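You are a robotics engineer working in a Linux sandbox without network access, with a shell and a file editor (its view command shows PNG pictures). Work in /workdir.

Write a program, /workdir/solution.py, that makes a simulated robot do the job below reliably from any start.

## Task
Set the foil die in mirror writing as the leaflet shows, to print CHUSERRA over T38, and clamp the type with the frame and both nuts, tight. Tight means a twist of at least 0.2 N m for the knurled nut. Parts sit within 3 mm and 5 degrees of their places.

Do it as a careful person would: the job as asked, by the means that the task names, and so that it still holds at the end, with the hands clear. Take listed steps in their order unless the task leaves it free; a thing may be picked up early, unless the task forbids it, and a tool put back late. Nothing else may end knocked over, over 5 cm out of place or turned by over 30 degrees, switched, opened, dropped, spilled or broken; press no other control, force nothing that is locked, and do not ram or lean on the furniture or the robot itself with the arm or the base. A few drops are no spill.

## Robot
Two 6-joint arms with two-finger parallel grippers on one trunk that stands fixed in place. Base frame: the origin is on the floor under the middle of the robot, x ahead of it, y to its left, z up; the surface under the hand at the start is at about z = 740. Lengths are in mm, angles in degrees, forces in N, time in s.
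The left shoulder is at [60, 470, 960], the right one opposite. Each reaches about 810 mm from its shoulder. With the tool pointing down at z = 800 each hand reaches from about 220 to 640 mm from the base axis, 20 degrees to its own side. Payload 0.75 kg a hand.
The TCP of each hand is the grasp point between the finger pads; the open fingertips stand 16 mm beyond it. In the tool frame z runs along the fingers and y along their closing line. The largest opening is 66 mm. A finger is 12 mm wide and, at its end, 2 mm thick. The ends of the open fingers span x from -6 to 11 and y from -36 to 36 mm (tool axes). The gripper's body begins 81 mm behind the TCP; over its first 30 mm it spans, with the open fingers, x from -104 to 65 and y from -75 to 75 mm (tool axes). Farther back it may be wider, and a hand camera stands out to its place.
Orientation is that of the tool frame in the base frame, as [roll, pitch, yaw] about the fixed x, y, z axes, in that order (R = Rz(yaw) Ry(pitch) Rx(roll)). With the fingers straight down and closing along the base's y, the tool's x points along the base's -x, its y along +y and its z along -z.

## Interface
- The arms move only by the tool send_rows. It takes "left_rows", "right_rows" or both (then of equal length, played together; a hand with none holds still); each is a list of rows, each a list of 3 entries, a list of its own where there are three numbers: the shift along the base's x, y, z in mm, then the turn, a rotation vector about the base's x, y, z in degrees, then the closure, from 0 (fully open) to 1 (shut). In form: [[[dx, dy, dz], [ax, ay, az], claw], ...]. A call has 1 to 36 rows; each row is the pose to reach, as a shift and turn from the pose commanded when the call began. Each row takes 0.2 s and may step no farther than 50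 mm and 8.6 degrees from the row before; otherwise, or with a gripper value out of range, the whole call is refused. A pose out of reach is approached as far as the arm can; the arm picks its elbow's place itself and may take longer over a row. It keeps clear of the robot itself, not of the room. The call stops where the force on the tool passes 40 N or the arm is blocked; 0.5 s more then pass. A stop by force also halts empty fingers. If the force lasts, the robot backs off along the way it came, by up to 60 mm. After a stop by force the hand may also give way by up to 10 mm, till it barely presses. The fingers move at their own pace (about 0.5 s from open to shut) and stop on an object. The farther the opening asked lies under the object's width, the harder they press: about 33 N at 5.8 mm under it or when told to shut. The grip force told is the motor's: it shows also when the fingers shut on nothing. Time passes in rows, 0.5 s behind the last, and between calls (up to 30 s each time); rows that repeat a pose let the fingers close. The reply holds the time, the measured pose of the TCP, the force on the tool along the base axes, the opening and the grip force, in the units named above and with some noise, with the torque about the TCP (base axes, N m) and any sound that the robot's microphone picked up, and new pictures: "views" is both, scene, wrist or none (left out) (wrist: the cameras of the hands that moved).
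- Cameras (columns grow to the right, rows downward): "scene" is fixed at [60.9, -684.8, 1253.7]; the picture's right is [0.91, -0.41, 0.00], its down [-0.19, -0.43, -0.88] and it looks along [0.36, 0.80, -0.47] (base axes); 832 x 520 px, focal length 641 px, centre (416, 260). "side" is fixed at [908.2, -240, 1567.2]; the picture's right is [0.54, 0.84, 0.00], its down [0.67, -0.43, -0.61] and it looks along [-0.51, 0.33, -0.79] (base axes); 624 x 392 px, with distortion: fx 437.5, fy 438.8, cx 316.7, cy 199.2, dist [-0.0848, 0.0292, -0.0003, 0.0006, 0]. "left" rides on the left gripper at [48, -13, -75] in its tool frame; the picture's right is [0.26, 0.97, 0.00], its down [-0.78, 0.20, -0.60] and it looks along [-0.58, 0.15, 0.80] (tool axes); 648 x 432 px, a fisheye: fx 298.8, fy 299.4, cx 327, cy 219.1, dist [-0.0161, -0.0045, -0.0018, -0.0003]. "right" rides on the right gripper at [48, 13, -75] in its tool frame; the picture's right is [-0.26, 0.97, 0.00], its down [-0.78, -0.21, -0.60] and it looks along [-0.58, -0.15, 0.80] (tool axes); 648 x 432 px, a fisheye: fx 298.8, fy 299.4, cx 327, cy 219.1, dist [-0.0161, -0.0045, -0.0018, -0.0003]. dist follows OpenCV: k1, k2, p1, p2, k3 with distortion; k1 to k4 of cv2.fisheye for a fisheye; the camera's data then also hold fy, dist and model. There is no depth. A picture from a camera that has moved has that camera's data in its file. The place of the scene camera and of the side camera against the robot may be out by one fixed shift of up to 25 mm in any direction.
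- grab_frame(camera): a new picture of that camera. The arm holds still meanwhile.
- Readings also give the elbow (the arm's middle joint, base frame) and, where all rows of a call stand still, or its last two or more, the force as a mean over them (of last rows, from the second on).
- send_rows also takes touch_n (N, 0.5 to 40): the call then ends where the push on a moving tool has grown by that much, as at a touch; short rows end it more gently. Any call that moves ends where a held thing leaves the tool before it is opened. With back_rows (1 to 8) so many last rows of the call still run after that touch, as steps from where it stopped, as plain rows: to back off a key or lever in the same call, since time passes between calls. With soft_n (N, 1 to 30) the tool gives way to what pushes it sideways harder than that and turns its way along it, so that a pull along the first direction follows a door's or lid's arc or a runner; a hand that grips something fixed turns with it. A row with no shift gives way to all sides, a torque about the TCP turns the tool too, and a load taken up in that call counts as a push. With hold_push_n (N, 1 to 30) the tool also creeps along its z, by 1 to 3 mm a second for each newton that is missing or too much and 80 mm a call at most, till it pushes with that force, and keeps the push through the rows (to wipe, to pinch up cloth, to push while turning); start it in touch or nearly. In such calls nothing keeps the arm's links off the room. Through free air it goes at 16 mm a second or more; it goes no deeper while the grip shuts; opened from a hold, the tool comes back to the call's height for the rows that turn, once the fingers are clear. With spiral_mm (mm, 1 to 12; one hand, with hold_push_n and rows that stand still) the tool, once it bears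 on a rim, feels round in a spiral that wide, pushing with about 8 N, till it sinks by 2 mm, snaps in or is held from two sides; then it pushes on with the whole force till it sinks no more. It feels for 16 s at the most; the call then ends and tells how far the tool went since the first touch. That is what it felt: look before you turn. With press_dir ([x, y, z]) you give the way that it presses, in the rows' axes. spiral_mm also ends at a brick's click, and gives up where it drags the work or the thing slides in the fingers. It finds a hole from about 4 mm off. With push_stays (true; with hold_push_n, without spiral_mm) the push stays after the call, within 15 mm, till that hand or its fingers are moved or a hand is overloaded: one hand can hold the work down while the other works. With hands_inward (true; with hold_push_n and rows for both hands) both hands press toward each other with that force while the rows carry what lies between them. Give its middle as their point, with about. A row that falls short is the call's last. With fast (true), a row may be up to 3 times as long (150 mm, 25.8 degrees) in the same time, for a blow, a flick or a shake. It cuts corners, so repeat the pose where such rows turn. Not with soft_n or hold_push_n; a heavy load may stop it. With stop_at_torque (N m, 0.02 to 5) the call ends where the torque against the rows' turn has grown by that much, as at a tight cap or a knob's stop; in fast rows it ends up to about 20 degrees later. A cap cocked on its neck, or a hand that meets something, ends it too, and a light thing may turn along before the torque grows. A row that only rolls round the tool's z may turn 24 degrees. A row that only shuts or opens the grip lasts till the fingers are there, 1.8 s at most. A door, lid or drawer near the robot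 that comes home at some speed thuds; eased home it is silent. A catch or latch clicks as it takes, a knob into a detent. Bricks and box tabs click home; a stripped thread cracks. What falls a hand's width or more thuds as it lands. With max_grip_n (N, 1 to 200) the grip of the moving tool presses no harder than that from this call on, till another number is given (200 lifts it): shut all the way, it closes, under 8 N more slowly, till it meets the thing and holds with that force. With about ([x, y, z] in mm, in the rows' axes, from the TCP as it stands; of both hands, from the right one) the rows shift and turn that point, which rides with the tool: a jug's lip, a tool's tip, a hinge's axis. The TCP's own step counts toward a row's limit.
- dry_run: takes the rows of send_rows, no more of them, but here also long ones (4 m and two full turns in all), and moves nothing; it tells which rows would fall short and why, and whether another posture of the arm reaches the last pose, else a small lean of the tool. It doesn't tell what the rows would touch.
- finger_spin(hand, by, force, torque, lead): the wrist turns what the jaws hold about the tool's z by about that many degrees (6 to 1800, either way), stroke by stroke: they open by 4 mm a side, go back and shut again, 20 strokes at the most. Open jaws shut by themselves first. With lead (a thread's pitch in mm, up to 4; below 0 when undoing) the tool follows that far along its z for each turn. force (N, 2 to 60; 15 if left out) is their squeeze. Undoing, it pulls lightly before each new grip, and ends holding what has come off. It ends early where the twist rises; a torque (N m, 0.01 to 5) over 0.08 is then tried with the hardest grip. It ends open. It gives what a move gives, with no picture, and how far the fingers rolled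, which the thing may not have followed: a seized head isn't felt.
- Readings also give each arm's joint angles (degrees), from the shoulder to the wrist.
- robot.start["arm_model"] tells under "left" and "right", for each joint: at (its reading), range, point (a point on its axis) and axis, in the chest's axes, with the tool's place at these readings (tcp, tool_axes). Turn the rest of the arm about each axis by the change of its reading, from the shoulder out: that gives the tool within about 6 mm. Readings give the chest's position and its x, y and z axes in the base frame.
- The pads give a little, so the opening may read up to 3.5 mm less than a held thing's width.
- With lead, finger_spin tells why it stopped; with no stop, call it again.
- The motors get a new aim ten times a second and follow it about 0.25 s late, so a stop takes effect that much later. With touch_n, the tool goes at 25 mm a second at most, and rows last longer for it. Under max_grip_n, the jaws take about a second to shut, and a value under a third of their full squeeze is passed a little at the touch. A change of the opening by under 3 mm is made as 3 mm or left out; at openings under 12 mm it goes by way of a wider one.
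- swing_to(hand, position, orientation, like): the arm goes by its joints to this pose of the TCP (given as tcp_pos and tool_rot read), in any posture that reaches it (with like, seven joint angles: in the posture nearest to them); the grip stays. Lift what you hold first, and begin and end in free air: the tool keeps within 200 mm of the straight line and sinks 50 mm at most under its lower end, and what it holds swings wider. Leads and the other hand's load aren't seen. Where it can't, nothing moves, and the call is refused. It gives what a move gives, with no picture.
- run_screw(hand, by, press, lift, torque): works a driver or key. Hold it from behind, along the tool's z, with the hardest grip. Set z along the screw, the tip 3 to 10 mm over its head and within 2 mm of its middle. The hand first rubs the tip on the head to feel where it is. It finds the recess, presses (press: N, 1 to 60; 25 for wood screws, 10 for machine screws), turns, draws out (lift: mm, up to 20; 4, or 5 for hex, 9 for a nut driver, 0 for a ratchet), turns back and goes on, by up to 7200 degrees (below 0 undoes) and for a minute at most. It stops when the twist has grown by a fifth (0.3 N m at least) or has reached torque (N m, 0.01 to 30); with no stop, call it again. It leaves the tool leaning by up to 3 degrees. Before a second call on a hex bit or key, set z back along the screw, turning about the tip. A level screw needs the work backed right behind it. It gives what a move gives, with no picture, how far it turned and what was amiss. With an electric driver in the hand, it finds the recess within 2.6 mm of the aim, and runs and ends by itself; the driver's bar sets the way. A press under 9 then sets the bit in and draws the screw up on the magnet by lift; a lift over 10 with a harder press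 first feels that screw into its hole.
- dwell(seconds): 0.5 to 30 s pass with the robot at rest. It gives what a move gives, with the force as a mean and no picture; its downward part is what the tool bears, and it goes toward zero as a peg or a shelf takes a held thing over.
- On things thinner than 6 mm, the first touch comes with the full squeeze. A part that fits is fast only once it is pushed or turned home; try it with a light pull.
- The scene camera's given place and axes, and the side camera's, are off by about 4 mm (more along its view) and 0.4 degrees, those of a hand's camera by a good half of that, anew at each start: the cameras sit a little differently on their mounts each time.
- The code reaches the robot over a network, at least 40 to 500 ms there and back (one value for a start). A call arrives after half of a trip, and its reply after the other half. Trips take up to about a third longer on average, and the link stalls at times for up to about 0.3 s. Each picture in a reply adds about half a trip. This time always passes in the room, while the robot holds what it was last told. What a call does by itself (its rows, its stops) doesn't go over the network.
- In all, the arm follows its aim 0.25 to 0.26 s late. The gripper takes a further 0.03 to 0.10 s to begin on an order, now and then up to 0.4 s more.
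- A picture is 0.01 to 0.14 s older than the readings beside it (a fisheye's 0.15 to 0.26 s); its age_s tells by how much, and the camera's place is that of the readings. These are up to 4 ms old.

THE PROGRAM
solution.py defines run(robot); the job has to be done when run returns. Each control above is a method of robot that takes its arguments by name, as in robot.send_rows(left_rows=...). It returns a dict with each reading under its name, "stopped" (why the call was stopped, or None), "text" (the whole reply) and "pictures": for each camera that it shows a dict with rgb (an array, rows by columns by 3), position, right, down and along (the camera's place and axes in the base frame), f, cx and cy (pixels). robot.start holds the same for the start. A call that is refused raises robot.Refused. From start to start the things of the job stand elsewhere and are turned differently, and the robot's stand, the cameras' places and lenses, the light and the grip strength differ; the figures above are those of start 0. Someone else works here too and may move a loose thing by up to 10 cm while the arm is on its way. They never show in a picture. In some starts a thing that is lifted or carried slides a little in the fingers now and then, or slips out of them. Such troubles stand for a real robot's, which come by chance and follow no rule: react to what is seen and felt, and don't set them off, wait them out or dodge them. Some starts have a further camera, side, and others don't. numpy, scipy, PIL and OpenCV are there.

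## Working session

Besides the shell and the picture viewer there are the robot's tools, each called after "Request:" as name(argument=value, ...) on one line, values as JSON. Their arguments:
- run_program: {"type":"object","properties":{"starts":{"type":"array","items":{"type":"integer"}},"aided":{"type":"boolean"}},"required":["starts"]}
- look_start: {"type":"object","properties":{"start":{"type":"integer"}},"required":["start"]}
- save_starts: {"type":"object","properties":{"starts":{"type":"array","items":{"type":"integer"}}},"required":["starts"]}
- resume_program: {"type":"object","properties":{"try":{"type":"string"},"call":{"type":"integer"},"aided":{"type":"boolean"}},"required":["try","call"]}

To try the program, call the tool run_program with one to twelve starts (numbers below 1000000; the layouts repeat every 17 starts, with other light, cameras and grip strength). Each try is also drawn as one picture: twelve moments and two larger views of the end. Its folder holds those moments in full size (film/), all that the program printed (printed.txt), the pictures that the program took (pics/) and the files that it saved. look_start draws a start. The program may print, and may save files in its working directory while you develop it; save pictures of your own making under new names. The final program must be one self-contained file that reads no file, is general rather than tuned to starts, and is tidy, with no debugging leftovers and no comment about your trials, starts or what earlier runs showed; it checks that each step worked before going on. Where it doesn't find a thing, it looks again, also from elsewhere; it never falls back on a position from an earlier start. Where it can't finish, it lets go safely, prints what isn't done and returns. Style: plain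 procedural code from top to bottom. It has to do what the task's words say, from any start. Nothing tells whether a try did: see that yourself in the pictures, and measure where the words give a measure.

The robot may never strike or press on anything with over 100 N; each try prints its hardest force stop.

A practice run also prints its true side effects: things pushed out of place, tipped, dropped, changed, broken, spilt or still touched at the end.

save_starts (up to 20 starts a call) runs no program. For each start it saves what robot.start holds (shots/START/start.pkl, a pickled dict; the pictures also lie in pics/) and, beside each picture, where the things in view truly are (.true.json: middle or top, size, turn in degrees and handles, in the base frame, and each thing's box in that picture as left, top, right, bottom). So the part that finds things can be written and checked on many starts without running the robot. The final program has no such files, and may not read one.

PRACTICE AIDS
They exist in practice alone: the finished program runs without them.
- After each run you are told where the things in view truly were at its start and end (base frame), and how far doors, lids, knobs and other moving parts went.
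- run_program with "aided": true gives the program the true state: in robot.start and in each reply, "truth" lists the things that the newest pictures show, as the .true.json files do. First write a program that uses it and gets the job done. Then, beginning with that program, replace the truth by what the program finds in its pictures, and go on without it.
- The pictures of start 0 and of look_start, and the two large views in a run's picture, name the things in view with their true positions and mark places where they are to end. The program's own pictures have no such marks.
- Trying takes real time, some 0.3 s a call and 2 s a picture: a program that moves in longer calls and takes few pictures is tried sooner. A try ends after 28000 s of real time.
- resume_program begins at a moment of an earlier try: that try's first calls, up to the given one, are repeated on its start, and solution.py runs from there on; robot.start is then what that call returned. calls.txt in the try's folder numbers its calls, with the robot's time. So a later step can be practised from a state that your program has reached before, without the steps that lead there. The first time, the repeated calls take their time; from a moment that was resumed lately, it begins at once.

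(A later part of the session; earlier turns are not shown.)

```bash
cd /workdir; cat p/70_look.py p/75_handle.py p/80_holder.py
```

```text
# ---------------------------------------------------------------- looking around

# Tool poses for the survey, in the mat's frame and for the left arm: place, yaw, tilt.
SURVEY = [(-70, 270, 200, 0, 0), (-30, 260, 130, 0, 30), (-20, 130, 135, -20, -25), (30, 200, 130, 45, 30), (30, 260, 130, 45, 30),
          (-30, 200, 130, 90, 30), (-30, 80, 130, 90, 30), (30, 20, 130, 90, 30), (30, 140, 130, -135, 30),
          (-30, 260, 130, -135, 30), (30, 260, 130, -90, 30), (0, 290, 135, -90, 10)]


def look(arm, pose, margin=3):
    travel(arm, pose, views="wrist")
    return new_view(arm, margin)


def survey(margin=3):
    """Views of the whole mat and the table round it, first with the left arm, then with the right."""
    views = []
    for arm in S.arms:
        set_jaws(arm, WIDEST)
        for x, y, z, yaw, tilt in SURVEY:
            pose = within_reach(arm, S.mat.pose @ shift(x, y * arm.side, z) @ turn(Z, yaw * arm.side) @ DOWN @ turn(Y, tilt), 565)
            if np.isfinite(effort(arm, pose[None], WIDEST, room_without())[0]):
                views.append(look(arm, pose, margin))
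    return views


def get_bearings():
    """Finds the mat, and from it the errors of the arms and cameras. Gives the views of the survey."""
    views = []
    for arm in S.arms:
        arm.mount = inverse(tool_pose(arm)) @ given_pose(S.reply["pictures"][arm.name])
        views.append(new_view(arm, 10))
    for arm in S.arms:
        anchor(arm, parking_pose(arm))
    for arm in S.arms:
        follow(arm, sweep(arm, arm.goal, shift(380, 200 * arm.side, 1000) @ DOWN @ turn(Y, 10)), views="wrist")
        views.append(new_view(arm, 10))
        follow(arm, sweep(arm, arm.goal, parking_pose(arm)))
    S.mat = Record(kind="mat", shape=MAT_SHAPE, pose=find_mat_roughly(views))
    views = sorted(views + survey(10), key=lambda view: -view.arm.side)
    for arm in S.arms:
        park(arm)
        fit_mount(arm, [view for view in views if view.arm is arm])
    for view, pose in zip(views, cameras(views)):
        view.pose = pose
        view.clear = clear_of_fingers(view, 4)
    calibrate_roughly(views)
    calibrate(views)
    for arm in S.arms:
        arm.goal = tool_pose(arm)
    return views


def close_views(spot, count):
    """Takes views of a spot one by one, from near by and from different sides, by the arm that gets there best."""
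    yaw, tilt, back = grid(np.arange(0, 360, 20), [-35, -20, 0, 15, 30], [75, 115])
    poses = shift(*spot) @ turn(Z, yaw) @ DOWN @ turn(Y, tilt) @ shift(-12, 0, -back)
    costs = efforts(poses, WIDEST, room_without()).reshape(2, -1) + ((tilt - 20) / 25) ** 2 + (back - 75) / 15
    arm, cost = S.arms[costs.min(1).argmin()], costs[costs.min(1).argmin()]
    eyes = (poses @ arm.mount)[:, :3, 3]
    for _ in range(count if np.isfinite(cost).any() else 0):
        best = cost.argmin()
        yield look(arm, poses[best])
        cost = cost + 12 * np.exp(-(norm(eyes - eyes[best]) / 60) ** 2)


def forget(*things):
    S.things = [thing for thing in S.things if thing not in things]


def around(spot, distance):
    return lambda other: norm((other - spot)[:2]) < distance


def locate(plate, views):
    """Finds the holder or the frame in some views or, failing that, in a new survey. The frame may lie on the studs."""
    heights = [MAT] if plate is S.holder or S.holder not in S.things else [MAT, MAT + STUD_TOP + 1]
    forget(plate)
    for _ in range(3):
        if views and any(find_plate(views, plate, height) for height in heights):
            S.things.append(plate)
            return
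        views = survey()
    raise Unfinished("the " + plate.kind + " was not found")


def examine(spot):
    """Finds out anew, from close views, which types and nuts there are at a spot. Tells whether there are any."""
    views = list(close_views(spot, 3))
    forget(*[body for body in loose("type", "nut") if around(spot, 20)(place(body))])
    found = find_bodies(views, around(spot, 35)) if views else []
    for body in found:
        body.examined = True
    return bool(found)


def clear_up(views, wanted=lambda spot: True):
    """Finds the types and nuts in some views, then takes a close look at all that stays doubtful. Tells if there were any."""
    count = len(S.things)
    doubtful = [place(body) for body in find_bodies(views, wanted) if not standing(body) or body.kind == "type" and not body.glyph]
    for spot in filter(wanted, brass_spots(views)):
        if not explained(spot, views_of(views, spot, 4)) and not any(map(around(spot, 30), doubtful)):
            doubtful.append(spot)
    for spot in sorted(doubtful, key=lambda spot: spot[1])[:10]:
        examine(spot)
    return len(S.things) > count


def search(spot):
    """Looks over the table from near by, beginning round a spot, until a type or nut turns up that was not known."""
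    x, y = grid([-120, 0, 120], np.arange(-360, 361, 120))
    places = apply(S.mat.pose, np.c_[x, y, np.full(len(x), 10)])
    for centre in [spot, *sorted(places, key=lambda other: norm(other - spot))]:
        if clear_up(list(close_views(centre + 40 * UP, 2)), around(centre, 130)):
            return True
    return False


# ---------------------------------------------------------------- taking things up and setting them down

def overlook(arm, tool):
    """A pose back from a tool pose, from which the camera sees its place and in which the hand is clear."""
    pose = tool @ shift(-8, 0, -45)
    return raised(arm, pose, pose[2, 3] + max(8 - clearance(arm, pose, room_without(arm.load)), 0))


def still_there(thing, view):
    """Brings a thing's pose up to date from a close view. Tells whether the view shows it."""
    if thing.kind == "frame":
        spread = LEVEL if lean(thing.pose) < 3 else FREE
        return refit(thing, [view], spread, (9, 6, 4, 3, 2, 2)) > 0.5
    if thing.glyph and lean(thing.pose) < 45:
        score, _, glyph, pose = match_face(thing, [view], WIDTHS)
        if score < 0.7 or glyph != thing.glyph:
            return False
        thing.pose = pose
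        settle(thing, [view])
        return True
    if thing.kind == "nut":
        refit(thing, [view], FREE if thing.tipped else LEVEL, (10, 7, 5))
    settle(thing, [view])
    mark_solids(view)
    return brass_covered([view], thing.kind, thing.pose[None])[1][0] > 0.4


def find_again(thing):
    """Looks for a thing that is not where it was thought to be."""
    spot = place(thing)
    if thing.kind in ("holder", "frame"):
        locate(thing, list(close_views(spot + 70 * UP, 3)))
    else:
        forget(thing)
        if not examine(spot):
            search(np.r_[spot[:2], MAT + 10])


def close_on(arm, tool, width):
    """Comes in along the fingers to a tool pose and shuts them. Tells whether they meet something of about that width."""
    land(arm, tool @ shift(0, 0, -20), 0.9, tool[:3, 2])
    move(arm, tool, pace=3)
    return abs(set_jaws(arm, 0) + 0.9 - width) < 2.8


def pull(arm, step, tolerance):
    """Slides what the fingers hold by a level step, making up for the give of the joints. Tells how far it went."""
    start = tool_pose(arm)[:3, 3]
    for _ in range(3):
        missing = (start + step - tool_pose(arm)[:3, 3]) * [1, 1, 0]
        if norm(missing) > tolerance:
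            move(arm, shift(*missing) @ arm.goal)
    move(arm, tool_pose(arm))
    return (tool_pose(arm)[:3, 3] - start) * [1, 1, 0]


def pick(thing, plan):
    """Takes a thing up as planned. Tells whether it did; if not, it has learnt something that calls for a new plan."""
    arm, expected = plan.arm, thing.pose
    set_jaws(arm, plan.jaws)
    view = look(arm, overlook(arm, thing.pose @ plan.grip @ plan.twist))
    if not still_there(thing, view):
        find_again(thing)
        return False
    change = difference(thing.pose, expected)
    if norm(change[:3]) > 10 or norm(change[3:]) > 5 or clear_up([view], around(place(thing), 45)):
        return False
    tool = thing.pose @ plan.grip @ plan.twist
    if not close_on(arm, tool, plan.width):
        let_go(arm, plan.jaws)
        find_again(thing)
        return False
    x, _, z = (inverse(tool_pose(arm)) @ tool)[:3, 3]
    arm.load, arm.hold, arm.width = thing, shift(x, 0, z) @ inverse(plan.grip), opening(arm)
    move(arm, shift(0, 0, 30) @ arm.goal)
    return True


def holding(arm):
    return arm.load is not None and abs(opening(arm) - arm.width) < 3


def see_load(arm, view):
    """Finds how the load lies in the fingers, where it may have slid or swung."""
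    thing, tool = arm.load, tool_pose(arm)
    if not holding(arm):
        raise Mishap("the load is lost")
    poses = [tool @ shift(*PAD + [x, 0, z]) @ turn(Y, swing) @ shift(*-PAD) @ arm.hold
             for x, z, swing in [(0, 0, 0), (3, 0, 0), (-3, 0, 0), (0, 3, 0), (0, 6, 0), (0, 0, 12), (0, 0, -12)]]
    refit_from(poses, thing, [view], [1, 5, 1, 2, 0.4, 2], (7, 5, 3, 2, 2), 0.03, axes=tool, pivot=apply(tool, PAD[None])[0])
    arm.hold = inverse(tool) @ thing.pose


def let_go(arm, jaws):
    """Opens the fingers and draws them back. Gives a view of what they have left."""
    set_jaws(arm, jaws)
    arm.load, tool = None, tool_pose(arm)
    move(arm, tool @ shift(0, 0, -22), overlook(arm, tool), pace=5, views="wrist")
    return new_view(arm)


def put_down(arm, plan):
    """Sets the load down on a free place of the mat."""
    thing = arm.load
    for _ in range(4):
        target = best_place(arm, plan)
        if target is None:
            raise Unfinished("no free place to set a part down")
        view = look(arm, overlook(arm, target @ inverse(arm.hold)))
        see_load(arm, view)
        if not find_bodies([view], around(target[:3, 3], 110 if thing.kind == "frame" else 35)):
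            break
    tool = target @ inverse(arm.hold)
    move(arm, shift(0, 0, 10) @ tool, pace=5)
    move(arm, shift(0, 0, -3) @ tool, pace=2)
    thing.pose, thing.tipped = placed(target, (tool_pose(arm) @ arm.hold)[:3, 3]), False
    thing.pose = levelled(thing.pose, MAT) if lean(target) < 45 else rested(thing.pose[None], thing.shape.points)[0]
    view = let_go(arm, min(arm.width + PLAY + 2, WIDEST))
    if thing.kind == "type" and standing(thing):
        read_face(thing, [view])
    if not still_there(thing, view) or thing.kind == "type" and standing(thing) and not thing.glyph:
        find_again(thing)


def set_aside(arm):
    """Sets down whatever the hand holds, upright if it can."""
    if holding(arm):
        postures = np.r_[UPRIGHT, LYING] if arm.load.kind == "type" else UPRIGHT
        places, left = free_places(arm.load, postures, 24, room_without(arm.load))
        put_down(arm, Record(places=places, left=left + lean(places) / 10, grip=inverse(arm.hold), width=arm.width))


def lower_load(arm):
    """Lowers whatever the hand holds onto what lies under it, and lets go."""
    if holding(arm):
        gap = headroom(room_without(arm.load).tight, tool_pose(arm) @ arm.hold, arm.load.shape.points)
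        move(arm, shift(0, 0, -gap) @ tool_pose(arm))
        let_go(arm, min(arm.width + PLAY, WIDEST))


def recover():
    """After a mishap: lifts the hands clear, sets down what they still hold, and looks for what they have lost and for the holder."""
    for arm in S.arms:
        thing = arm.load
        if thing and not holding(arm):
            thing.pose, arm.load = tool_pose(arm) @ arm.hold, None
        if arm.astray or thing:
            if not arm.load:
                set_jaws(arm, min(opening(arm) + PLAY, WIDEST))
            move(arm, raised(arm, arm.goal, max(MAT + 85, arm.goal[2, 3] + 10)))
            anchor(arm, arm.goal)
        if arm.load:
            set_aside(arm)
        elif thing:
            thing.pose[2, 3] = MAT
            find_again(thing)
    find_again(S.holder)


# ---------------------------------------------------------------- the holder

STUDS = np.array([(STUD_X, 0, 31), (-STUD_X, 0, 31)])
SPARES = ("6", "B", "O")


def movable():
    return [thing for thing in loose("type", "nut", "frame") if thing.glyph not in SPARES]


def see_holder(view, spot, twist=4):
    """Finds the holder's pose as this arm has to reckon with it near a spot, about which it may have turned."""
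    set_pose(S.holder, levelled(S.holder.pose, MAT))
    known = S.holder.pose
    poses = [known, slid(S.holder, view, spot, twist)]
    if refit_from(poses, S.holder, [view], [0.2, 0.2, 2, 3, 3, 1.5], (9, 6, 4, 2.5, 2, 2), 0.08, pivot=spot) < 0.5:
        set_pose(S.holder, known)
        raise Mishap("the holder is not where it was")


def stud_reach(poses):
    """How far the nearer arm has to reach to stand upright over the worse of the two studs."""
    wrists = apply(poses, STUDS) + (HAND - PAD[2]) * UP
    return np.min([norm(wrists - arm.shoulder - arm.error[6:]) for arm in S.arms], 0).max(-1)


def way_of_holder(targets):
    """Poses that the holder passes on its way to some targets."""
    step = difference(targets, S.holder.pose)
    return np.stack([shift(*(step[:, 3:] * share).T) @ S.holder.pose @ turn(Z, step[:, 2] * share) for share in (0.25, 0.5, 0.75, 1)], 1)


def gap_to_plate(thing, ways):
    """How near the holder, or the somewhat smaller frame, comes to a thing on each of some ways."""
    points = apply(inverse(ways), apply(thing.pose, thing.shape.points[::9]))
    return norm(np.maximum(np.abs(points[..., :2]) - HOLDER_SHAPE.points.max(0)[:2], 0)).min((1, 2))


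def holder_target():
    """The nearest place on the mat where the arms reach both studs, with the least in the way."""
    x, y, yaw = grid(np.arange(-200, 61, 10), np.arange(-200, 201, 10), np.arange(-30, 31, 10))
    poses = shift(x, y, 0) @ levelled(S.holder.pose, MAT) @ turn(Z, yaw)
    overhang = lambda points: (np.abs(apply(inverse(S.mat.pose) @ poses, points)[..., :2]) - MAT_SIZE / 2).max((1, 2))
    poses = poses[(overhang(STUDS) < -12) & (overhang(np.zeros((1, 3))) < -20) & (stud_reach(poses) < REACH - 16)]
    if not len(poses):
        raise Unfinished("no place where the holder is in reach")
    cost = norm(apply(poses, STUDS) - apply(S.holder.pose, STUDS)).mean(1) + 2 * np.maximum(overhang(HOLDER_SHAPE.boxes.reshape(-1, 3)) + 8, 0)
    for thing in loose("type", "nut", "frame"):
        gap = gap_to_plate(thing, way_of_holder(poses))
        cost += np.maximum(30 - gap, 0) * 20 if thing.glyph in SPARES else 25 * (gap < 16)
    return poses[cost.argmin()]


def drag(end, step):
    """Slides one end of the holder over the mat by its stud, with the fingers closing along the way if they can."""
    stud = apply(S.holder.pose, STUDS)[end]
    yaw, tilt = grid(np.arange(0, 360, 15), np.arange(-45, 46, 5))
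    grips = turn(Z, yaw) @ DOWN @ turn(Y, tilt) @ shift(*-PAD)
    cost = (efforts(shift(*stud) @ grips, 22, room_without()) + efforts(shift(*stud + 1.4 * step) @ grips, 22, room_without(S.holder))
            - np.tile(np.abs(grips[:, :3, 1] @ unit(step)), 2))
    if np.isinf(cost.min()):
        raise Unfinished("the holder's studs are out of reach")
    arm, grip = easiest(cost, grips)
    set_jaws(arm, 22)
    view = look(arm, overlook(arm, shift(*stud) @ grip))
    see_holder(view, stud)
    if not clear_up([view], around(stud + step, 110)):
        if close_on(arm, shift(*apply(S.holder.pose, STUDS)[end]) @ grip, 8.4):
            set_pose(S.holder, shift(*pull(arm, step, 4)) @ S.holder.pose)
        see_holder(let_go(arm, 22), apply(S.holder.pose, STUDS)[end], 20)


def way_is_clear(plate, way):
    """Tells whether a plate can slide through some poses. If not, it moves one thing out of their way."""
    S.reserved = list(apply(way, rectangle(102, -52, 52, HOLDER_TOP)[:, 0]))
    in_the_way = [thing for thing in movable() if thing is not plate and gap_to_plate(thing, way[None])[0] < 16]
    if in_the_way:
        advance(in_the_way[0], None)
    return not in_the_way


def rake_frame():
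    """Draws the frame towards an arm, with the shut fingers in the higher of its windows."""
    yaw, tilt = grid(np.arange(0, 360, 15), np.arange(-40, 41, 5))
    window = lambda: max(apply(S.frame.pose, np.array([(0, ROW_Y, 4), (0, -ROW_Y, 4)])), key=lambda spot: spot[2])
    hooks = turn(Z, yaw) @ DOWN @ turn(Y, tilt) @ shift(0, 0, -FINGER_POINTS[:, 2].max())
    cost = efforts(shift(*window()) @ hooks, 0, room_without(S.frame))
    if np.isinf(cost.min()):
        raise Unfinished("the frame is out of reach")
    arm, hook = easiest(cost, hooks)
    step = 35 * unit((arm.shoulder - window()) * [1, 1, 0])
    if way_is_clear(S.frame, shift(*step)[None] @ S.frame.pose):
        set_jaws(arm, WIDEST)
        if still_there(S.frame, look(arm, overlook(arm, shift(*window()) @ hook))):
            set_jaws(arm, 0)
            land(arm, shift(*window() + 15 * UP) @ hook, 1.2)
            move(arm, shift(*window() - 3 * UP) @ hook, pace=3)
            set_pose(S.frame, shift(*pull(arm, step, 6)) @ S.frame.pose)
            move(arm, shift(0, 0, 40) @ arm.goal)
            set_jaws(arm, WIDEST)
        find_again(S.frame)


def holder_in_reach():
    """One step of walking the holder, stud by stud, to where the arms reach it; its way is cleared first. Tells if it is there."""
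    if stud_reach(S.holder.pose) < REACH - (10 if S.holder.target is not None else 4):
        S.holder.target, S.reserved = None, []
        return True
    if S.holder.target is None:
        S.holder.target = holder_target()
    if way_is_clear(S.holder, way_of_holder(S.holder.target[None])[0]):
        steps = (apply(S.holder.target, STUDS) - apply(S.holder.pose, STUDS)) * [1, 1, 0]
        end = norm(steps).argmax()
        drag(end, unit(steps[end]) * np.clip(norm(steps[end]), 10, 30))
    return False
```

```bash
cd /workdir; cat p/82_seat.py p/84_clamp.py p/90_job.py; cat tt.sh tr.sh res.sh build.sh; cat exp/traces.py | head -120
```

```text
# ---------------------------------------------------------------- setting the type

ROLL = 7.0  # a type goes in leaning by this much, so that one edge of its foot finds the pocket's wall


def rolled(seat, along, inside, height):
    """A leaning type's pose in the holder, by its low edge: along the row, inside the wall and above the rim."""
    return (seat.pose @ shift(along, seat.wall * (12.6 - inside), HOLDER_TOP - POCKET_FLOOR + height)
            @ turn(X, -seat.wall * ROLL) @ shift(0, -seat.wall * 12, 0))


def type_seats():
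    """The places of the types in the holder. Mirror writing runs against the holder's x."""
    seats = []
    for text, row in (("CHUSERRA", ROW_Y), ("T38", -ROW_Y)):
        edge = sum(WIDTHS[glyph] + 0.6 for glyph in text) / 2
        for index, glyph in enumerate(text):
            seat = Record(kind="type", name="type " + glyph, glyph=glyph, width=16, tilt=30, put=seat_type,
                          pose=shift(edge - 0.3 - WIDTHS[glyph] / 2, row, POCKET_FLOOR), wall=1 if S.holder.pose[0, 1] < 0 else -1,
                          snug=min(0.4 + 0.6 * index, 1.3), last=index == len(text) - 1, tolerance=2.2)
            seat.ways = np.array([[rolled(seat, -5, 2, 0), seat.pose]])
            seats.append(seat)
            edge -= WIDTHS[glyph] + 0.6
    return seats


def in_holder(arm):
    """The load's pose in the holder's frame."""
    return inverse(S.holder.pose) @ tool_pose(arm) @ arm.hold


def tool_for(arm, pose):
    """The tool pose that gives the load a pose in the holder's frame."""
    return S.holder.pose @ pose @ inverse(arm.hold)


def aim_at(arm, pose):
    """Takes the load over a pose in the holder, and looks how both lie."""
    view = look(arm, overlook(arm, tool_for(arm, pose)))
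    see_load(arm, view)
    see_holder(view, (S.holder.pose @ pose)[:3, 3])


def seat_type(arm, seat, attempt):
    """Dips the held type's low edge into the pocket, draws it to the wall, rights it and slides it up to its neighbour.

    The last type of a row has no room to slide in the pocket, so it slides up just above the rim.
    """
    thing, along_row = arm.load, S.holder.pose[:3, 0]
    aim_at(arm, rolled(seat, -9, 2.2, 0))
    land(arm, tool_for(arm, rolled(seat, -9, 2.2, 26)), 0.8)
    entry = 2 + attempt if seat.last else -9
    move(arm, tool_for(arm, rolled(seat, -9, 2.2, 3)), pace=3)
    if seat.last:
        land(arm, tool_for(arm, rolled(seat, entry, 2.2, 3)), 9, along_row, 0)
    move(arm, *(tool_for(arm, rolled(seat, entry, inside, height)) for inside, height in ((2.2, -5), (-2.5, -5), (-2, -8))), pace=1.5)
    move(arm, tool_for(arm, seat.pose @ shift(entry, 0, -1.5)), pace=1.5)
    if in_holder(arm)[2, 3] > POCKET_FLOOR + 3:
        move(arm, tool_for(arm, rolled(seat, -9, 2.2, 26)))
        return False
    if seat.last:
        move(arm, tool_for(arm, seat.pose @ shift(0, 0, 1)), pace=1.5)
    for beyond in () if seat.last else (1.2, 2.5, 4):
        move(arm, tool_for(arm, seat.pose @ shift(entry, 0, 1)), tool_for(arm, seat.pose @ shift(seat.snug + beyond, 0, 1)), pace=1.5)
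        if in_holder(arm)[0, 3] > seat.pose[0, 3] + seat.snug - 1.6:
            break
    thing.pose, thing.seat = S.holder.pose @ shift(in_holder(arm)[0, 3], *seat.pose[1:3, 3]), seat
    check_type(thing, let_go(arm, 26))
    return True


def offset(thing):
    """How far a seated type stands from its place, along its row."""
    return (inverse(S.holder.pose @ thing.seat.pose) @ thing.pose)[0, 3]


def see_type(thing, view):
    """Measures where a type stands in its pocket. Tells whether the view shows it there."""
    see_holder(view, place(thing))
    score, _, _, pose = match_face(thing, [view], [thing.glyph])
    x, y, _ = (inverse(S.holder.pose @ thing.seat.pose) @ pose)[:3, 3]
    there = score > 0.7 and abs(y) < 1.8 and abs(x) < 6
    if there:
        thing.pose = S.holder.pose @ thing.seat.pose @ shift(x, 0, 0)
    return there


def check_type(thing, *views):
    """Makes sure that a type stands in its pocket, from further views if need be. If not, it counts as loose again."""
    if not any(see_type(thing, view) for view in chain(views, close_views(place(thing) + 15 * UP, 3))):
        thing.seat = None
        find_again(thing)


def slide_type(thing):
    """Grips a seated type again and slides it to its place."""
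    grips, widths, _ = grips_on(thing)
    cost = np.where(np.tile(widths == 16, 2), efforts(thing.pose @ grips, 26, room_without(thing)), np.inf)
    thing.seat.tolerance += 0.2
    if np.isfinite(cost.min()):
        arm, grip = easiest(cost, grips)
        set_jaws(arm, 26)
        if see_type(thing, look(arm, overlook(arm, thing.pose @ grip))):
            if close_on(arm, thing.pose @ grip, 16):
                thing.pose = shift(*pull(arm, -offset(thing) * S.holder.pose[:3, 0], 1)) @ thing.pose
            check_type(thing, let_go(arm, 26))


def rows_in_order(seats):
    """Looks along both rows and slides a type that stands far from its place. Tells whether all stand in theirs."""
    if not all(map(fill, seats)):
        return False
    views = [view for x in (40, 0, -40) for view in close_views(apply(S.holder.pose, np.array([[x, 0, STUD_TOP]]))[0], 1)]
    for thing in [thing for thing in of_kind("type") if thing.seat]:
        check_type(thing, *sorted(views, key=lambda view: norm(view.pose[:3, 3] - place(thing))))
        if not thing.seat:
            return False
    worst = max((thing for thing in of_kind("type") if thing.seat), key=lambda thing: abs(offset(thing)) - thing.seat.tolerance)
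    if abs(offset(worst)) > worst.seat.tolerance:
        slide_type(worst)
        return False
    return True


# ---------------------------------------------------------------- clamping

FRAME_SEAT = POCKET_FLOOR + FOOT_HEIGHT
NUT_SEAT = FRAME_SEAT + 8
THREAD_START = STUD_TOP - 4
NUT_WIDTH, NUT_JAWS = 24.6, 33.0
# Twists at the wrist in N m, which include some friction of its joint: a nut is snug, is tight, is turned no further.
SNUG, TIGHT, UTMOST = 0.19, 0.3, 0.4


def clamp_seats():
    """The places of the frame and of the two nuts, these at the top of their threads."""
    frame = shift(0, 0, FRAME_SEAT)
    seats = [Record(kind="frame", name="the frame", glyph=None, width=60, tilt=20, put=seat_frame, pose=frame, ways=frame[None, None])]
    for x, name in ((STUD_X, "the first nut"), (-STUD_X, "the second nut")):
        nut = shift(x, 0, THREAD_START)
        seats.append(Record(kind="nut", name=name, glyph=None, width=NUT_WIDTH, tilt=10, put=seat_nut, pose=nut,
                            ways=nut @ turn(Z, np.arange(0, 360, 30))[:, None]))
    return seats


def feel_in(arm):
    """Lets the hand feel round for the hole and push the load home."""
    S.reply = S.robot.send_rows(**{arm.name + "_rows": [[[0, 0, 0], [0, 0, 0], arm.closure]] * 2},
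                                hold_push_n=5, spiral_mm=3, press_dir=[0, 0, -1])
    restart(arm)
    arm.astray = True


def put_over_studs(arm, pose):
    """Lowers the load over the studs to a pose in the holder. Tells whether it got there; if not, it is lifted again."""
    over = placed(pose, np.r_[pose[:2, 3], STUD_TOP + 7])
    land(arm, tool_for(arm, over), 0.9)
    move(arm, tool_for(arm, shift(0, 0, -15) @ over), pace=1.5)
    if in_holder(arm)[2, 3] > STUD_TOP - 1.4:
        feel_in(arm)
    elif pose[2, 3] < THREAD_START:
        move(arm, tool_for(arm, shift(0, 0, -3) @ pose), pace=2)
    if in_holder(arm)[2, 3] < pose[2, 3] + 2.6 and holding(arm):
        return True
    move(arm, shift(0, 0, 30) @ arm.goal)
    return False


def height_on_studs(thing, view, likely):
    """How high in the holder a view shows the frame or a nut; infinite if it does not show it over its studs."""
    see_holder(view, place(thing))
    x, lowest = (0, FRAME_SEAT) if thing.kind == "frame" else (thing.seat.pose[0, 3], NUT_SEAT)
    poses = [S.holder.pose @ shift(x, 0, height) for height in (likely, *np.arange(lowest, STUD_TOP + 3, 4))]
    share = refit_from(poses, thing, [view], [0.3, 0.3, 0.3, 0.3, 0.3, 3], (4, 3, 2, 2), 0.05)
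    return (inverse(S.holder.pose) @ thing.pose)[2, 3] if share > 0.5 else np.inf


def sits_at(thing, view, height):
    """Whether the frame or a nut is down on its studs to about a height, by a view or else by further ones."""
    return any(height_on_studs(thing, one, height) < height + 3.5 for one in chain([view], close_views(place(thing) + 15 * UP, 3)))


def seat_frame(arm, seat, attempt):
    frame = arm.load
    aim_at(arm, shift(0, 45 * (-1) ** attempt, 0) @ seat.pose)
    if not put_over_studs(arm, seat.pose):
        return False
    frame.pose = S.holder.pose @ seat.pose
    if sits_at(frame, let_go(arm, WIDEST), FRAME_SEAT):
        frame.pose, frame.seat = S.holder.pose @ seat.pose, seat
    else:
        find_again(frame)
    return True


def seat_nut(arm, seat, attempt):
    nut, ways = arm.load, seat.ways[:, 0]
    pose = ways[effort(arm, tool_for(arm, ways), NUT_JAWS, room_without(nut)).argmin()]
    aim_at(arm, pose)
    if not put_over_studs(arm, pose):
        return False
    nut.pose, nut.seat = S.holder.pose @ seat.pose, seat
    if not sits_at(nut, let_go(arm, NUT_JAWS), THREAD_START):
        nut.seat = None
        find_again(nut)
    return True


def reach_round(nut, height):
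    """Brings open jaws round a nut on its stud, upright. Gives the arm and the angle by which it has room to turn."""
    for span in (90, 45):
        yaws = np.arange(0, 360, 7.5) - np.linspace(0, span, 5)[:, None]
        tools = shift(nut.seat.pose[0, 3], 0, height) @ turn(Z, yaws) @ DOWN @ shift(-0.5, 0, -PAD[2])
        cost = efforts(S.holder.pose @ tools, NUT_JAWS, room_without(nut)).mean(0)
        if np.isfinite(cost.min()):
            arm, tool = easiest(cost, tools[0])
            set_jaws(arm, NUT_JAWS)
            see_holder(look(arm, overlook(arm, S.holder.pose @ tool)), place(nut))
            land(arm, S.holder.pose @ shift(0, 0, 16) @ tool, 2)
            move(arm, S.holder.pose @ tool, pace=3)
            return arm, span
    raise Unfinished("the fingers have no room to turn a nut")


def stroke(arm, span, limit):
    """Turns the gripped nut clockwise with the wrist alone, in small steps once it resists. Gives the twist that it reached.

    The stroke ends early at a limit of twist, or where the nut begins to pry the fingers open or to push the hand aside.
    """
    start, rest, angle, twists, narrowest = tool_pose(arm)[:3, 3], arm.aim, 0, [0.0], opening(arm)
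    while angle < span:
        angle = min(angle + (22.5 if limit == SNUG and twists[-1] < SNUG - 0.04 else 4), span)
        play(arm, [rest - [0, 0, 0, 0, 0, angle * arm.side]], fast=True)
        twists.append(-forward(arm, read_joints(arm))[:3, 2] @ S.reply[arm.name + "_wrist_torque"])
        narrowest = min(narrowest, opening(arm))
        if np.mean(twists[-2:]) > limit or opening(arm) > narrowest + 0.6 or norm((tool_pose(arm)[:3, 3] - start)[:2]) > 2.5:
            break
    return np.convolve(twists, [0.5, 0.5], "valid").max()


def turn_nut(seat, wanted):
    """One round of strokes on a nut. Tells whether it is down on the frame and has taken the wanted twist.

    Turning lets the other joints creep, so the shoulder is eased off its friction and all aims counter the drift.
    """
    if not fill(seat):
        return False
    nut = next(thing for thing in S.things if thing.seat is seat)
    arm, span = reach_round(nut, NUT_SEAT + (7 if wanted == SNUG else 5))
    q, centre, arm.direction[1] = joints_for(arm, arm.goal), arm.goal[:3, 3], 0
    rest = q - lag(arm, q)
    for _ in range(14 if wanted == SNUG else 2):
        play(arm, [rest] * 2, fast=True)
        gripped = abs(set_jaws(arm, 0) + 0.9 - NUT_WIDTH) < 2.8
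        twist = stroke(arm, span, SNUG if wanted == SNUG else UTMOST) if gripped else 0
        set_jaws(arm, NUT_JAWS)
        arm.goal = tool_pose(arm)
        if not gripped or twist > wanted or norm(arm.goal[:3, 3] - centre) > 4:
            break
        rest = rest - (read_joints(arm) - q) * [0.4, 0.4, 0.4, 0.4, 0.4, 0]
    view = let_go(arm, NUT_JAWS)
    if not gripped and not sits_at(nut, view, THREAD_START):
        nut.seat = None
        find_again(nut)
    return twist > wanted and sits_at(nut, view, NUT_SEAT)


# ---------------------------------------------------------------- the job

def plan_clearing(thing, seat):
    """A neighbour that keeps the hand from a thing, and the plan to move it aside; or no plan."""
    neighbours = sorted((other for other in movable() if other in near(thing, 200)), key=lambda other: norm(place(other) - place(thing)))
    for count, neighbour in enumerate(neighbours, 1):
        wanted = plan_move(thing, seat, neighbours[:count])
        if wanted:
            S.reserved = S.reserved + [apply(thing.pose @ wanted.grip @ wanted.twist, np.r_[BODY_POINTS, spread(FINGER_POINTS, WIDEST)])]
            plan = plan_move(neighbour, None)
            if plan:
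                return neighbour, plan
    return thing, None


def advance(thing, seat):
    """Moves a thing once: into its seat if it can, else to a better place; or first clears a neighbour out of its way."""
    plan = plan_move(thing, seat)
    if not plan:
        thing, plan = plan_clearing(thing, seat)
    if not plan and thing is S.frame:
        rake_frame()
    elif not plan:
        raise Unfinished("a part cannot be gripped")
    elif pick(thing, plan):
        if not plan.seat:
            put_down(plan.arm, plan)
        elif not any(seat.put(plan.arm, seat, attempt) for attempt in range(4)):
            raise Mishap("the part does not go in")


def fill(seat):
    """One step towards having the right part in a seat. Tells whether it is there."""
    if not holder_in_reach():
        return False
    if any(thing.seat is seat for thing in S.things):
        return True
    spot = (S.holder.pose @ seat.pose)[:3, 3]
    matching = [thing for thing in loose(seat.kind) if thing.glyph == seat.glyph]
    unread = [thing for thing in loose("type") if not thing.glyph and seat.kind == "type"]
    if matching:
        advance(min(matching, key=lambda thing: norm(place(thing) - spot)), seat)
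    elif any(not thing.examined for thing in unread):
        examine(place(next(thing for thing in unread if not thing.examined)))
    elif any(not standing(thing) for thing in unread):
        advance(next(thing for thing in unread if not standing(thing)), None)
    elif not search(spot):
        forget(*unread)
    return False


def persist(what, step, *arguments):
    """Repeats a step until it tells that all is done, getting over mishaps on the way."""
    troubled, S.task = False, what
    for _ in range(24):
        try:
            if troubled:
                recover()
                troubled = False
            if step(*arguments):
                return
        except (Mishap, S.robot.Refused):
            troubled = True
    raise Unfinished("too many tries")


def find_parts():
    views = get_bearings()
    locate(S.holder, views)
    locate(S.frame, views)
    clear_up(views)


def set_die(types, frame, nuts):
    for seat in types:
        persist("setting " + seat.name, fill, seat)
    persist("lining up the type", rows_in_order, types)
    for seat in (frame, *nuts):
        persist("putting on " + seat.name, fill, seat)
    for twist in (SNUG, TIGHT, TIGHT):
        for seat in nuts:
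            persist("tightening " + seat.name, turn_nut, seat, twist)


def do_job():
    find_parts()
    persist("bringing the holder within reach", holder_in_reach)
    frame, *nuts = clamp_seats()
    set_die(type_seats(), frame, nuts)


def run(robot):
    S.robot, S.reply, S.things, S.reserved, S.task = robot, robot.start, [], [], "finding the parts"
    S.arms = [Record(name=name, side=side, shoulder=np.array([60.0, 470 * side, 960]), error=np.zeros(9), bias=np.zeros((2, 6)),
                     direction=np.ones(6), closure=0.0, mat_colour=(0, 0), load=None, parked=True, astray=False)
              for name, side in (("left", 1), ("right", -1))]
    S.holder = Record(kind="holder", shape=HOLDER_SHAPE, pose=np.eye(4), glyph=None, seat=None, target=None)
    S.frame = Record(kind="frame", shape=FRAME_SHAPE, pose=np.eye(4), glyph=None, seat=None)
    try:
        do_job()
    except Exception as trouble:
        print(f"Not done: {S.task} and all that follows ({trouble}).")
    for step in (set_aside, lower_load, park):
        for arm in S.arms:
            with suppress(Mishap, Unfinished, robot.Refused):
                step(arm)
cat runs/$1*/trace.txt | sed -E 's/ +/ /g; s/\[ /[/g; s/ \]/]/g; s/\.0,/,/g' | grep -v "land ->\|find_bodies -> .*\[\]$" | cut -c1-${2:-200}
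# tr.sh run from to [width]: condensed trace
grep -vE "find_bodies -> \[v[0-9]*\]\[\]|land ->|in_holder|find_plates \[" runs/$1/trace.txt | sed -E 's/ +/ /g; s/\[ /[/g; s/ \]/]/g' | awk -v a=$2 -v b=$3 '$1>=a && $1<=b' | cut -c1-${4:-150}
# res.sh statefile [extra]: dev build that resumes from a saved state
echo "def do_job(): resume('/workdir/$1')" > exp/x_go.py
bash build.sh dev exp/x_res.py exp/x_go.py $2
# build.sh [dev tail extra] ; no args -> clean build
cat p/*.py > solution.py
if [ -n "$1" ]; then python3 - "$@" <<'PY'
import sys
t=open('exp/spy.py').read().replace("exec(open('/workdir/exp/traces.py').read()) if 0 else None\n","").replace('TRACES\n',open('exp/traces.py').read()+''.join(open(f).read() for f in sys.argv[1:] if f!='dev'))
open('solution.py','a').write(t)
PY
fi
python3 -c "import ast;ast.parse(open('solution.py').read())"
for n in ('examine','search','find_again','put_down','seat_type','seat_frame','seat_nut','drag','recover','advance','locate','slide_type','feel_in','rake_frame','plan_clearing'): trace(n,True)
trace('find_bodies',post=lambda r,*a:desc(a[0][-3:])+desc(r))
trace('plan_move',post=lambda r,*a:desc(r))
trace('still_there',post=lambda r,t,v:f'{r} {desc(v)} {desc(t)}')
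trace('pick',post=lambda r,t,p:f'{r} width {opening(p.arm)}')
trace('land',post=lambda r,arm,pose,*a:f'miss {tool_pose(arm)[:3,3]-pose[:3,3]}')
trace('see_load',post=lambda r,arm,v:f'{desc(v)} {desc(arm.load)} hold {arm.hold[:3,3]}')
_rf=refit_from; SHARE=[0]
def refit_from(*a,**k):
    SHARE[0]=_rf(*a,**k); return SHARE[0]
trace('see_holder',post=lambda r,v,*s:f'{desc(v)} {desc(S.holder)} s{SHARE[0]:.2f}')
trace('find_plate',post=lambda r,v,p,h:f'{r} {desc(p)}')
trace('see_type',post=lambda r,t,v:f'{t.glyph} {r} {offset(t):.1f} {desc(v)}')
trace('height_on_studs',post=lambda r,t,v,l:f'{t.kind} {r:.1f} likely {l} s{SHARE[0]:.2f} {desc(v)} {desc(t)}')
trace('in_holder',post=lambda r,*a:desc(r))
trace('stroke',post=lambda r,arm,span,l:f'{r:.2f} q5 {read_joints(arm)[5]:.0f}/{span} w {opening(arm)} f {S.reply[arm.name+"_finger_force"]} at {(inverse(S.holder.pose)@tool_pose(arm)@shift(0,0,14))[:3,3]}')
trace('turn_nut',post=lambda r,s,w:f'{s.name} {w} {r}')
trace('holder_target',post=lambda r:f'{desc(r)} yaw {heading(r):.0f} from {desc(S.holder)} mat {desc(S.mat.pose)} {heading(S.mat.pose):.1f}')
_ps=persist
def persist(what,*a):
    say('=====',what); 
    try: _ps(what,*a)
    finally: snap(str(len(LOG)))
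```

```bash
cd /workdir; for s in 3 7 8 12 13; do echo == $s; ls -la runs/023_start$s | head -20; tail -5 runs/023_start$s/trace.txt | cut -c1-200; tail -5 runs/023_start$s/printed.txt; tail -3 runs/023_start$s/calls.txt | cut -c1-200; done; cat exp/spy.py; free -m
```

```text
== 3
total 11460
drwxr-xr-x  4 agent agent   4096 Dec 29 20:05 .
drwxr-xr-x 58 agent agent   4096 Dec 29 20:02 ..
drwxr-xr-x  2 agent agent   4096 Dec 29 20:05 .link
drwxr-xr-x  2 agent agent   4096 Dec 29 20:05 pics
-rw-r--r--  1 agent agent      0 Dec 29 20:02 printed.txt
-rw-r--r--  1 agent agent 103411 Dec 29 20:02 solution.py
-rw-r--r--  1 agent agent    560 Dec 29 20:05 trace.txt
-rw-r--r--  1 agent agent 396105 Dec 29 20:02 v0.png
-rw-r--r--  1 agent agent 468978 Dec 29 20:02 v1.png
-rw-r--r--  1 agent agent 377238 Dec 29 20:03 v10.png
-rw-r--r--  1 agent agent 372974 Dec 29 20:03 v11.png
-rw-r--r--  1 agent agent 375650 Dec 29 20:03 v12.png
-rw-r--r--  1 agent agent 371922 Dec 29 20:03 v13.png
-rw-r--r--  1 agent agent 362821 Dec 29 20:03 v14.png
-rw-r--r--  1 agent agent 369987 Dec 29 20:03 v15.png
-rw-r--r--  1 agent agent 457739 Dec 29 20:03 v16.png
-rw-r--r--  1 agent agent 442469 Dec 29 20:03 v17.png
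-rw-r--r--  1 agent agent 463967 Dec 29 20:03 v18.png
-rw-r--r--  1 agent agent 437928 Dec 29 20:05 v19.png
  34  108  locate <holder [ 0.  0. 20.] yaw 0.0 lean 0> [v0 v2 v4 v5 v6 v7 v8 v9 v10 v11 v12 v13 v14 v15 v1 v3 v16 v17 v18 v19 v20 v21 v22 v23 v24 v25 v26 v27]
  34  108    find_plate -> True <holder [396.5  65.3 768. ] yaw -4.3 lean 0 |holder d[ 0.5 -0.7 -0. ] yaw -4 tilt 0> (8s)
  34  108  locate <frame [0. 0. 4.] yaw 0.0 lean 0> [v0 v2 v4 v5 v6 v7 v8 v9 v10 v11 v12 v13 v14 v15 v1 v3 v16 v17 v18 v19 v20 v21 v22 v23 v24 v25 v26 v27]
  34  108    find_plate -> True <frame [529.8 303.1 750.8] yaw -87.2 lean 1 |frame d[ 0.8  0.1 -1.2] yaw -87 tilt 0> (6s)
== 7
total 11644
drwxr-xr-x  4 agent agent    4096 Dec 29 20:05 .
drwxr-xr-x 58 agent agent    4096 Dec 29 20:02 ..
-rw-r--r--  1 agent agent     666 Jan  1  1970 calls.txt
drwxr-xr-x  2 agent agent    4096 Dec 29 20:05 film
-rw-r--r--  1 agent agent 1627193 Jan  1  1970 film.png
drwxr-xr-x  2 agent agent    4096 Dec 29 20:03 pics
-rw-r--r--  1 agent agent       0 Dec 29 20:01 printed.txt
-rw-r--r--  1 agent agent  103411 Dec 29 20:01 solution.py
-rw-r--r--  1 agent agent     556 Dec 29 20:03 trace.txt
-rw-r--r--  1 agent agent  377974 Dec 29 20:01 v0.png
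-rw-r--r--  1 agent agent  388984 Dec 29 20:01 v1.png
-rw-r--r--  1 agent agent  349747 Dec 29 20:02 v10.png
-rw-r--r--  1 agent agent  356251 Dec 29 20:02 v11.png
-rw-r--r--  1 agent agent  352533 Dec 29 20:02 v12.png
-rw-r--r--  1 agent agent  355067 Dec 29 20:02 v13.png
-rw-r--r--  1 agent agent  347784 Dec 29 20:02 v14.png
-rw-r--r--  1 agent agent  360433 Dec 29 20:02 v15.png
-rw-r--r--  1 agent agent  380426 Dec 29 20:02 v16.png
-rw-r--r--  1 agent agent  362309 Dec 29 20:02 v17.png
  34  102  locate <holder [ 0.  0. 20.] yaw 0.0 lean 0> [v0 v2 v4 v5 v6 v7 v8 v9 v10 v11 v12 v13 v14 v15 v1 v3 v16 v17 v18 v19 v20 v21 v22 v23 v24 v25 v26 v27]
  34  102    find_plate -> True <holder [379.8  70.8 768. ] yaw -90.3 lean 0 |holder d[-0.2  2.8 -0. ] yaw -90 tilt 0> 
  34  102  locate <frame [0. 0. 4.] yaw 0.0 lean 0> [v0 v2 v4 v5 v6 v7 v8 v9 v10 v11 v12 v13 v14 v15 v1 v3 v16 v17 v18 v19 v20 v21 v22 v23 v24 v25 v26 v27]
  34  102    find_plate -> True <frame [436.8 377.3 752.9] yaw -4.0 lean 2 |frame d[-0.2 -0.7  0.9] yaw -4 tilt 0> (2s)
32 95.1 s send_rows
33 97.2 s send_rows
34 101.8 s send_rows
== 8
total 12688
drwxr-xr-x  4 agent agent   4096 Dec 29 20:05 .
drwxr-xr-x 58 agent agent   4096 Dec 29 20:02 ..
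drwxr-xr-x  2 agent agent   4096 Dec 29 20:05 .link
drwxr-xr-x  2 agent agent   4096 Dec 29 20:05 pics
-rw-r--r--  1 agent agent      0 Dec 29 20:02 printed.txt
-rw-r--r--  1 agent agent 103411 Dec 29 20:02 solution.py
-rw-r--r--  1 agent agent    562 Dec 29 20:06 trace.txt
-rw-r--r--  1 agent agent 472684 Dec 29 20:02 v0.png
-rw-r--r--  1 agent agent 472488 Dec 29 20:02 v1.png
-rw-r--r--  1 agent agent 454138 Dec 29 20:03 v10.png
-rw-r--r--  1 agent agent 455181 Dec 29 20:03 v11.png
-rw-r--r--  1 agent agent 447772 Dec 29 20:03 v12.png
-rw-r--r--  1 agent agent 446402 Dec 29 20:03 v13.png
-rw-r--r--  1 agent agent 447750 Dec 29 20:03 v14.png
-rw-r--r--  1 agent agent 453097 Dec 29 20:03 v15.png
-rw-r--r--  1 agent agent 465925 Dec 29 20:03 v16.png
-rw-r--r--  1 agent agent 452493 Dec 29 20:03 v17.png
-rw-r--r--  1 agent agent 477398 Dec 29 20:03 v18.png
-rw-r--r--  1 agent agent 458975 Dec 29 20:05 v19.png
  34  111  locate <holder [ 0.  0. 20.] yaw 0.0 lean 0> [v0 v2 v4 v5 v6 v7 v8 v9 v10 v11 v12 v13 v14 v15 v1 v3 v16 v17 v18 v19 v20 v21 v22 v23 v24 v25 v26 v27]
  34  111    find_plate -> True <holder [432.9  77.5 768. ] yaw -89.8 lean 0 |holder d[-0.1  0.5 -0. ] yaw -90 tilt 0> (9s)
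  34  111  locate <frame [0. 0. 4.] yaw 0.0 lean 0> [v0 v2 v4 v5 v6 v7 v8 v9 v10 v11 v12 v13 v14 v15 v1 v3 v16 v17 v18 v19 v20 v21 v22 v23 v24 v25 v26 v27]
  34  111    find_plate -> True <frame [506.9 292.1 752.2] yaw -90.3 lean 1 |frame d[-0.1  0.1  0.2] yaw -90 tilt 0> (6s)
== 12
total 12016
drwxr-xr-x  4 agent agent    4096 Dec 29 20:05 .
drwxr-xr-x 58 agent agent    4096 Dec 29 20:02 ..
-rw-r--r--  1 agent agent     668 Jan  1  1970 calls.txt
drwxr-xr-x  2 agent agent    4096 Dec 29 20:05 film
-rw-r--r--  1 agent agent 1601572 Jan  1  1970 film.png
drwxr-xr-x  2 agent agent    4096 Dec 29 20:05 pics
-rw-r--r--  1 agent agent       0 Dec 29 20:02 printed.txt
-rw-r--r--  1 agent agent  103411 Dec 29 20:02 solution.py
-rw-r--r--  1 agent agent       0 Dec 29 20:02 trace.txt
-rw-r--r--  1 agent agent  410129 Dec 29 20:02 v0.png
-rw-r--r--  1 agent agent  377500 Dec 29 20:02 v1.png
-rw-r--r--  1 agent agent  390704 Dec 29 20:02 v10.png
-rw-r--r--  1 agent agent  384238 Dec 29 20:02 v11.png
-rw-r--r--  1 agent agent  390775 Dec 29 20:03 v12.png
-rw-r--r--  1 agent agent  389438 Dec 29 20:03 v13.png
-rw-r--r--  1 agent agent  381593 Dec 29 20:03 v14.png
-rw-r--r--  1 agent agent  391220 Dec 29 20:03 v15.png
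-rw-r--r--  1 agent agent  375086 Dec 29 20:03 v16.png
-rw-r--r--  1 agent agent  350342 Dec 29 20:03 v17.png
32 100.7 s send_rows
33 102.8 s send_rows
34 107.4 s send_rows
== 13
total 12452
drwxr-xr-x  4 agent agent   4096 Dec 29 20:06 .
drwxr-xr-x 58 agent agent   4096 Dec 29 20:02 ..
drwxr-xr-x  2 agent agent   4096 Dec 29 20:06 .link
drwxr-xr-x  2 agent agent   4096 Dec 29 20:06 pics
-rw-r--r--  1 agent agent      0 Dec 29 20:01 printed.txt
-rw-r--r--  1 agent agent 103411 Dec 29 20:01 solution.py
-rw-r--r--  1 agent agent   1822 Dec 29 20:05 trace.txt
-rw-r--r--  1 agent agent 431005 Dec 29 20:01 v0.png
-rw-r--r--  1 agent agent 408461 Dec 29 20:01 v1.png
-rw-r--r--  1 agent agent 416979 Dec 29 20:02 v10.png
-rw-r--r--  1 agent agent 417719 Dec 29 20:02 v11.png
-rw-r--r--  1 agent agent 408087 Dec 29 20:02 v12.png
-rw-r--r--  1 agent agent 405725 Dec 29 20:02 v13.png
-rw-r--r--  1 agent agent 410793 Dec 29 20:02 v14.png
-rw-r--r--  1 agent agent 417876 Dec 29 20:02 v15.png
-rw-r--r--  1 agent agent 398501 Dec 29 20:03 v16.png
-rw-r--r--  1 agent agent 385269 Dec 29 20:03 v17.png
-rw-r--r--  1 agent agent 395507 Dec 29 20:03 v18.png
-rw-r--r--  1 agent agent 392215 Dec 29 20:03 v19.png
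  34  119    find_plate -> True <holder [387.8  19.4 768. ] yaw -90.3 lean 0 |holder d[-0.2 -1.6  0. ] yaw -90 tilt 0> (83s)
  34  119  locate <frame [0. 0. 4.] yaw 0.0 lean 0> [v0 v2 v4 v5 v6 v7 v8 v9 v10 v11 v12 v13 v14 v15 v1 v3 v16 v17 v18 v19 v20 v21 v22 v23 v24 v25 v26 v27]
  34  119    find_plate -> True <frame [451.9 335.6 751.7] yaw 93.0 lean 0 |frame d[-0.1 -1.4 -0.3] yaw 93 tilt 0> (3s)
  34  119  find_bodies -> [v25 v26 v27][<nut [490.7 -41.9 753.1] yaw -2.1 lean 0 |nut d[-0.3 -1.9  0.1] yaw -136 tilt 0> <type [257.9  27.  747.1] yaw 19.5 lean 90 |U d[-1.1 -2.   0.1] yaw -178 tilt 9
  34  119  examine [258.9  27.  747.1]


# ================================================================ DEV TAIL
import pickle, time, traceback
np.set_printoptions(precision=1, suppress=True, linewidth=200)
import types as _t; Record.__module__='types'; _t.Record=Record
class Unp(pickle.Unpickler):
    def find_class(s,m,n): return Record if n in('Record','SimpleNamespace') else super().find_class(m,n)
LOG=[]; TR=open('trace.txt','w'); NPIC=[0]; TRUTH={}; DEPTH=[0]; VIEWS=[]
def say(*a): print('%4d %4.0f'%(len(LOG),S.reply['clock']),'  '*DEPTH[0],*a,file=TR,flush=True)
class Spy:
    def __init__(s,r): s.r=r
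    def __getattr__(s,k):
        f=getattr(s.r,k)
        if not callable(f) or k=='Refused': return f
        def g(**kw):
            r=f(**kw)
            LOG.append((k,kw,{a:b for a,b in r.items() if a!='pictures'}))
            if r.get('truth'): TRUTH['now']=r['truth']
            if r['stopped']: say('STOPPED',r['stopped'])
            if 'out of reach' in r['text']: say('SHORT',[l for l in r['text'].split('\n') if 'out of reach' in l])
            return r
        return g
NAMES={'three':'3','eight':'8','six':'6'}
def tname(t):
    n=t['name']
    return NAMES.get(n.split()[1],n.split()[1].upper()) if n.endswith(' type') else n.split()[-1]
def cen(y): return y.pose[:3,3]+y.pose[:3,2]*dict(type=14,nut=5,holder=20,frame=4)[y.kind]
def desc(x,cmp=True):
    if isinstance(x,Record):
        if hasattr(x,'shape'):
            s=f"<{x.glyph or x.kind} {cen(x)} yaw {heading(x.pose):.1f} lean {lean(x.pose):.0f}"
            T=[t for t in TRUTH.get('now',[]) if (t['name'].endswith(' type') if x.kind=='type' else tname(t)==x.kind)]
            t=min(T,key=lambda t:norm(cen(x)-t['centre']),default=None)
            if cmp and t and norm(cen(x)-t['centre'])<25: s+=f" |{tname(t)} d{cen(x)-t['centre']} yaw {t['yaw']:.0f} tilt {t['tilt']}"
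            return s+'>'
        if hasattr(x,'shoulder'): return x.name
        if hasattr(x,'twist'): return f"plan({x.arm.name} w{x.width} j{x.jaws} th{180-lean(x.grip):.0f} tw{norm(difference(x.twist,np.eye(4))[:3]):.0f} {'SEAT' if x.seat else 'put'})"
        if hasattr(x,'ways'): return 'seat '+x.name
        if hasattr(x,'rgb'): return f'v{x.n}'
    if isinstance(x,np.ndarray): return str(x[:3,3]) if x.shape==(4,4) else str(x) if x.size<7 else '..'
    if isinstance(x,list): return '['+' '.join(desc(y) for y in x)+']'
    if callable(x): return 'f'
    return f'{x:.2f}' if isinstance(x,float) else str(x)
def trace(name,pre=False,post=None):
    f=globals()[name]
    def g(*a,**k):
        if pre: say(name,*map(desc,a)); DEPTH[0]+=1
        t0=time.time()
        try: r=f(*a,**k)
        except Exception as e: say(name,'raises',repr(e)); raise
        finally: DEPTH[0]-=pre
        if post: say(name,'->',post(r,*a),'(%.0fs)'%(time.time()-t0) if not pre and time.time()-t0>2 else '')
        return r
    globals()[name]=g
_nv=new_view
def new_view(arm,margin=3):
    v=_nv(arm,margin); v.n=len(VIEWS); cv2.imwrite(f'v{v.n}.png',v.rgb[...,::-1],[cv2.IMWRITE_PNG_COMPRESSION,1])
    VIEWS.append(dict(arm=arm.name,q=v.q,opening=v.opening,pose=v.pose,focal=v.focal,centre=v.centre,lens=v.lens,mount=arm.mount,colour=arm.mat_colour,truth=TRUTH.get('now'),call=len(LOG),
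        things=[(t.kind,t.glyph,t.pose,bool(t.seat),t is arm.load) for t in S.things],hold=getattr(arm,'hold',None)))
    return v
def snap(tag):
    keep=Record(things=S.things,arms=S.arms,mat=S.mat,errors=S.errors,holder=S.holder,frame=S.frame,reserved=S.reserved)
    puts=[(t.seat,t.seat.put) for t in S.things if t.seat]
    for s,_ in puts: s.put=None
    pickle.dump(keep,open(f'state_{tag}.pkl','wb'))
    for s,p in puts: s.put=p
exec(open('/workdir/exp/traces.py').read()) if 0 else None
TRACES
_dj=do_job
def do_job():
    try: _dj(); say('DONE')
    except Exception: say(traceback.format_exc()[-1500:]); raise
_run=run
def run(robot):
    if robot.start.get('truth'): TRUTH['now']=robot.start['truth']
    try: _run(Spy(robot))
    except Exception: print(traceback.format_exc()[-1200:])
    finally:
        pickle.dump((LOG,VIEWS,S.mat.pose,[(a.error,a.mount,a.bias) for a in S.arms]),open('log.pkl','wb'))
               total        used        free      shared  buff/cache   available
Mem:            3984         368        3056          13         798        3616
Swap:              0           0           0tail: cannot open 'runs/023_start3/calls.txt' for reading: No such file or directory
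tail: cannot open 'runs/023_start8/calls.txt' for reading: No such file or directory
tail: cannot open 'runs/023_start13/calls.txt' for reading: No such file or directory
```

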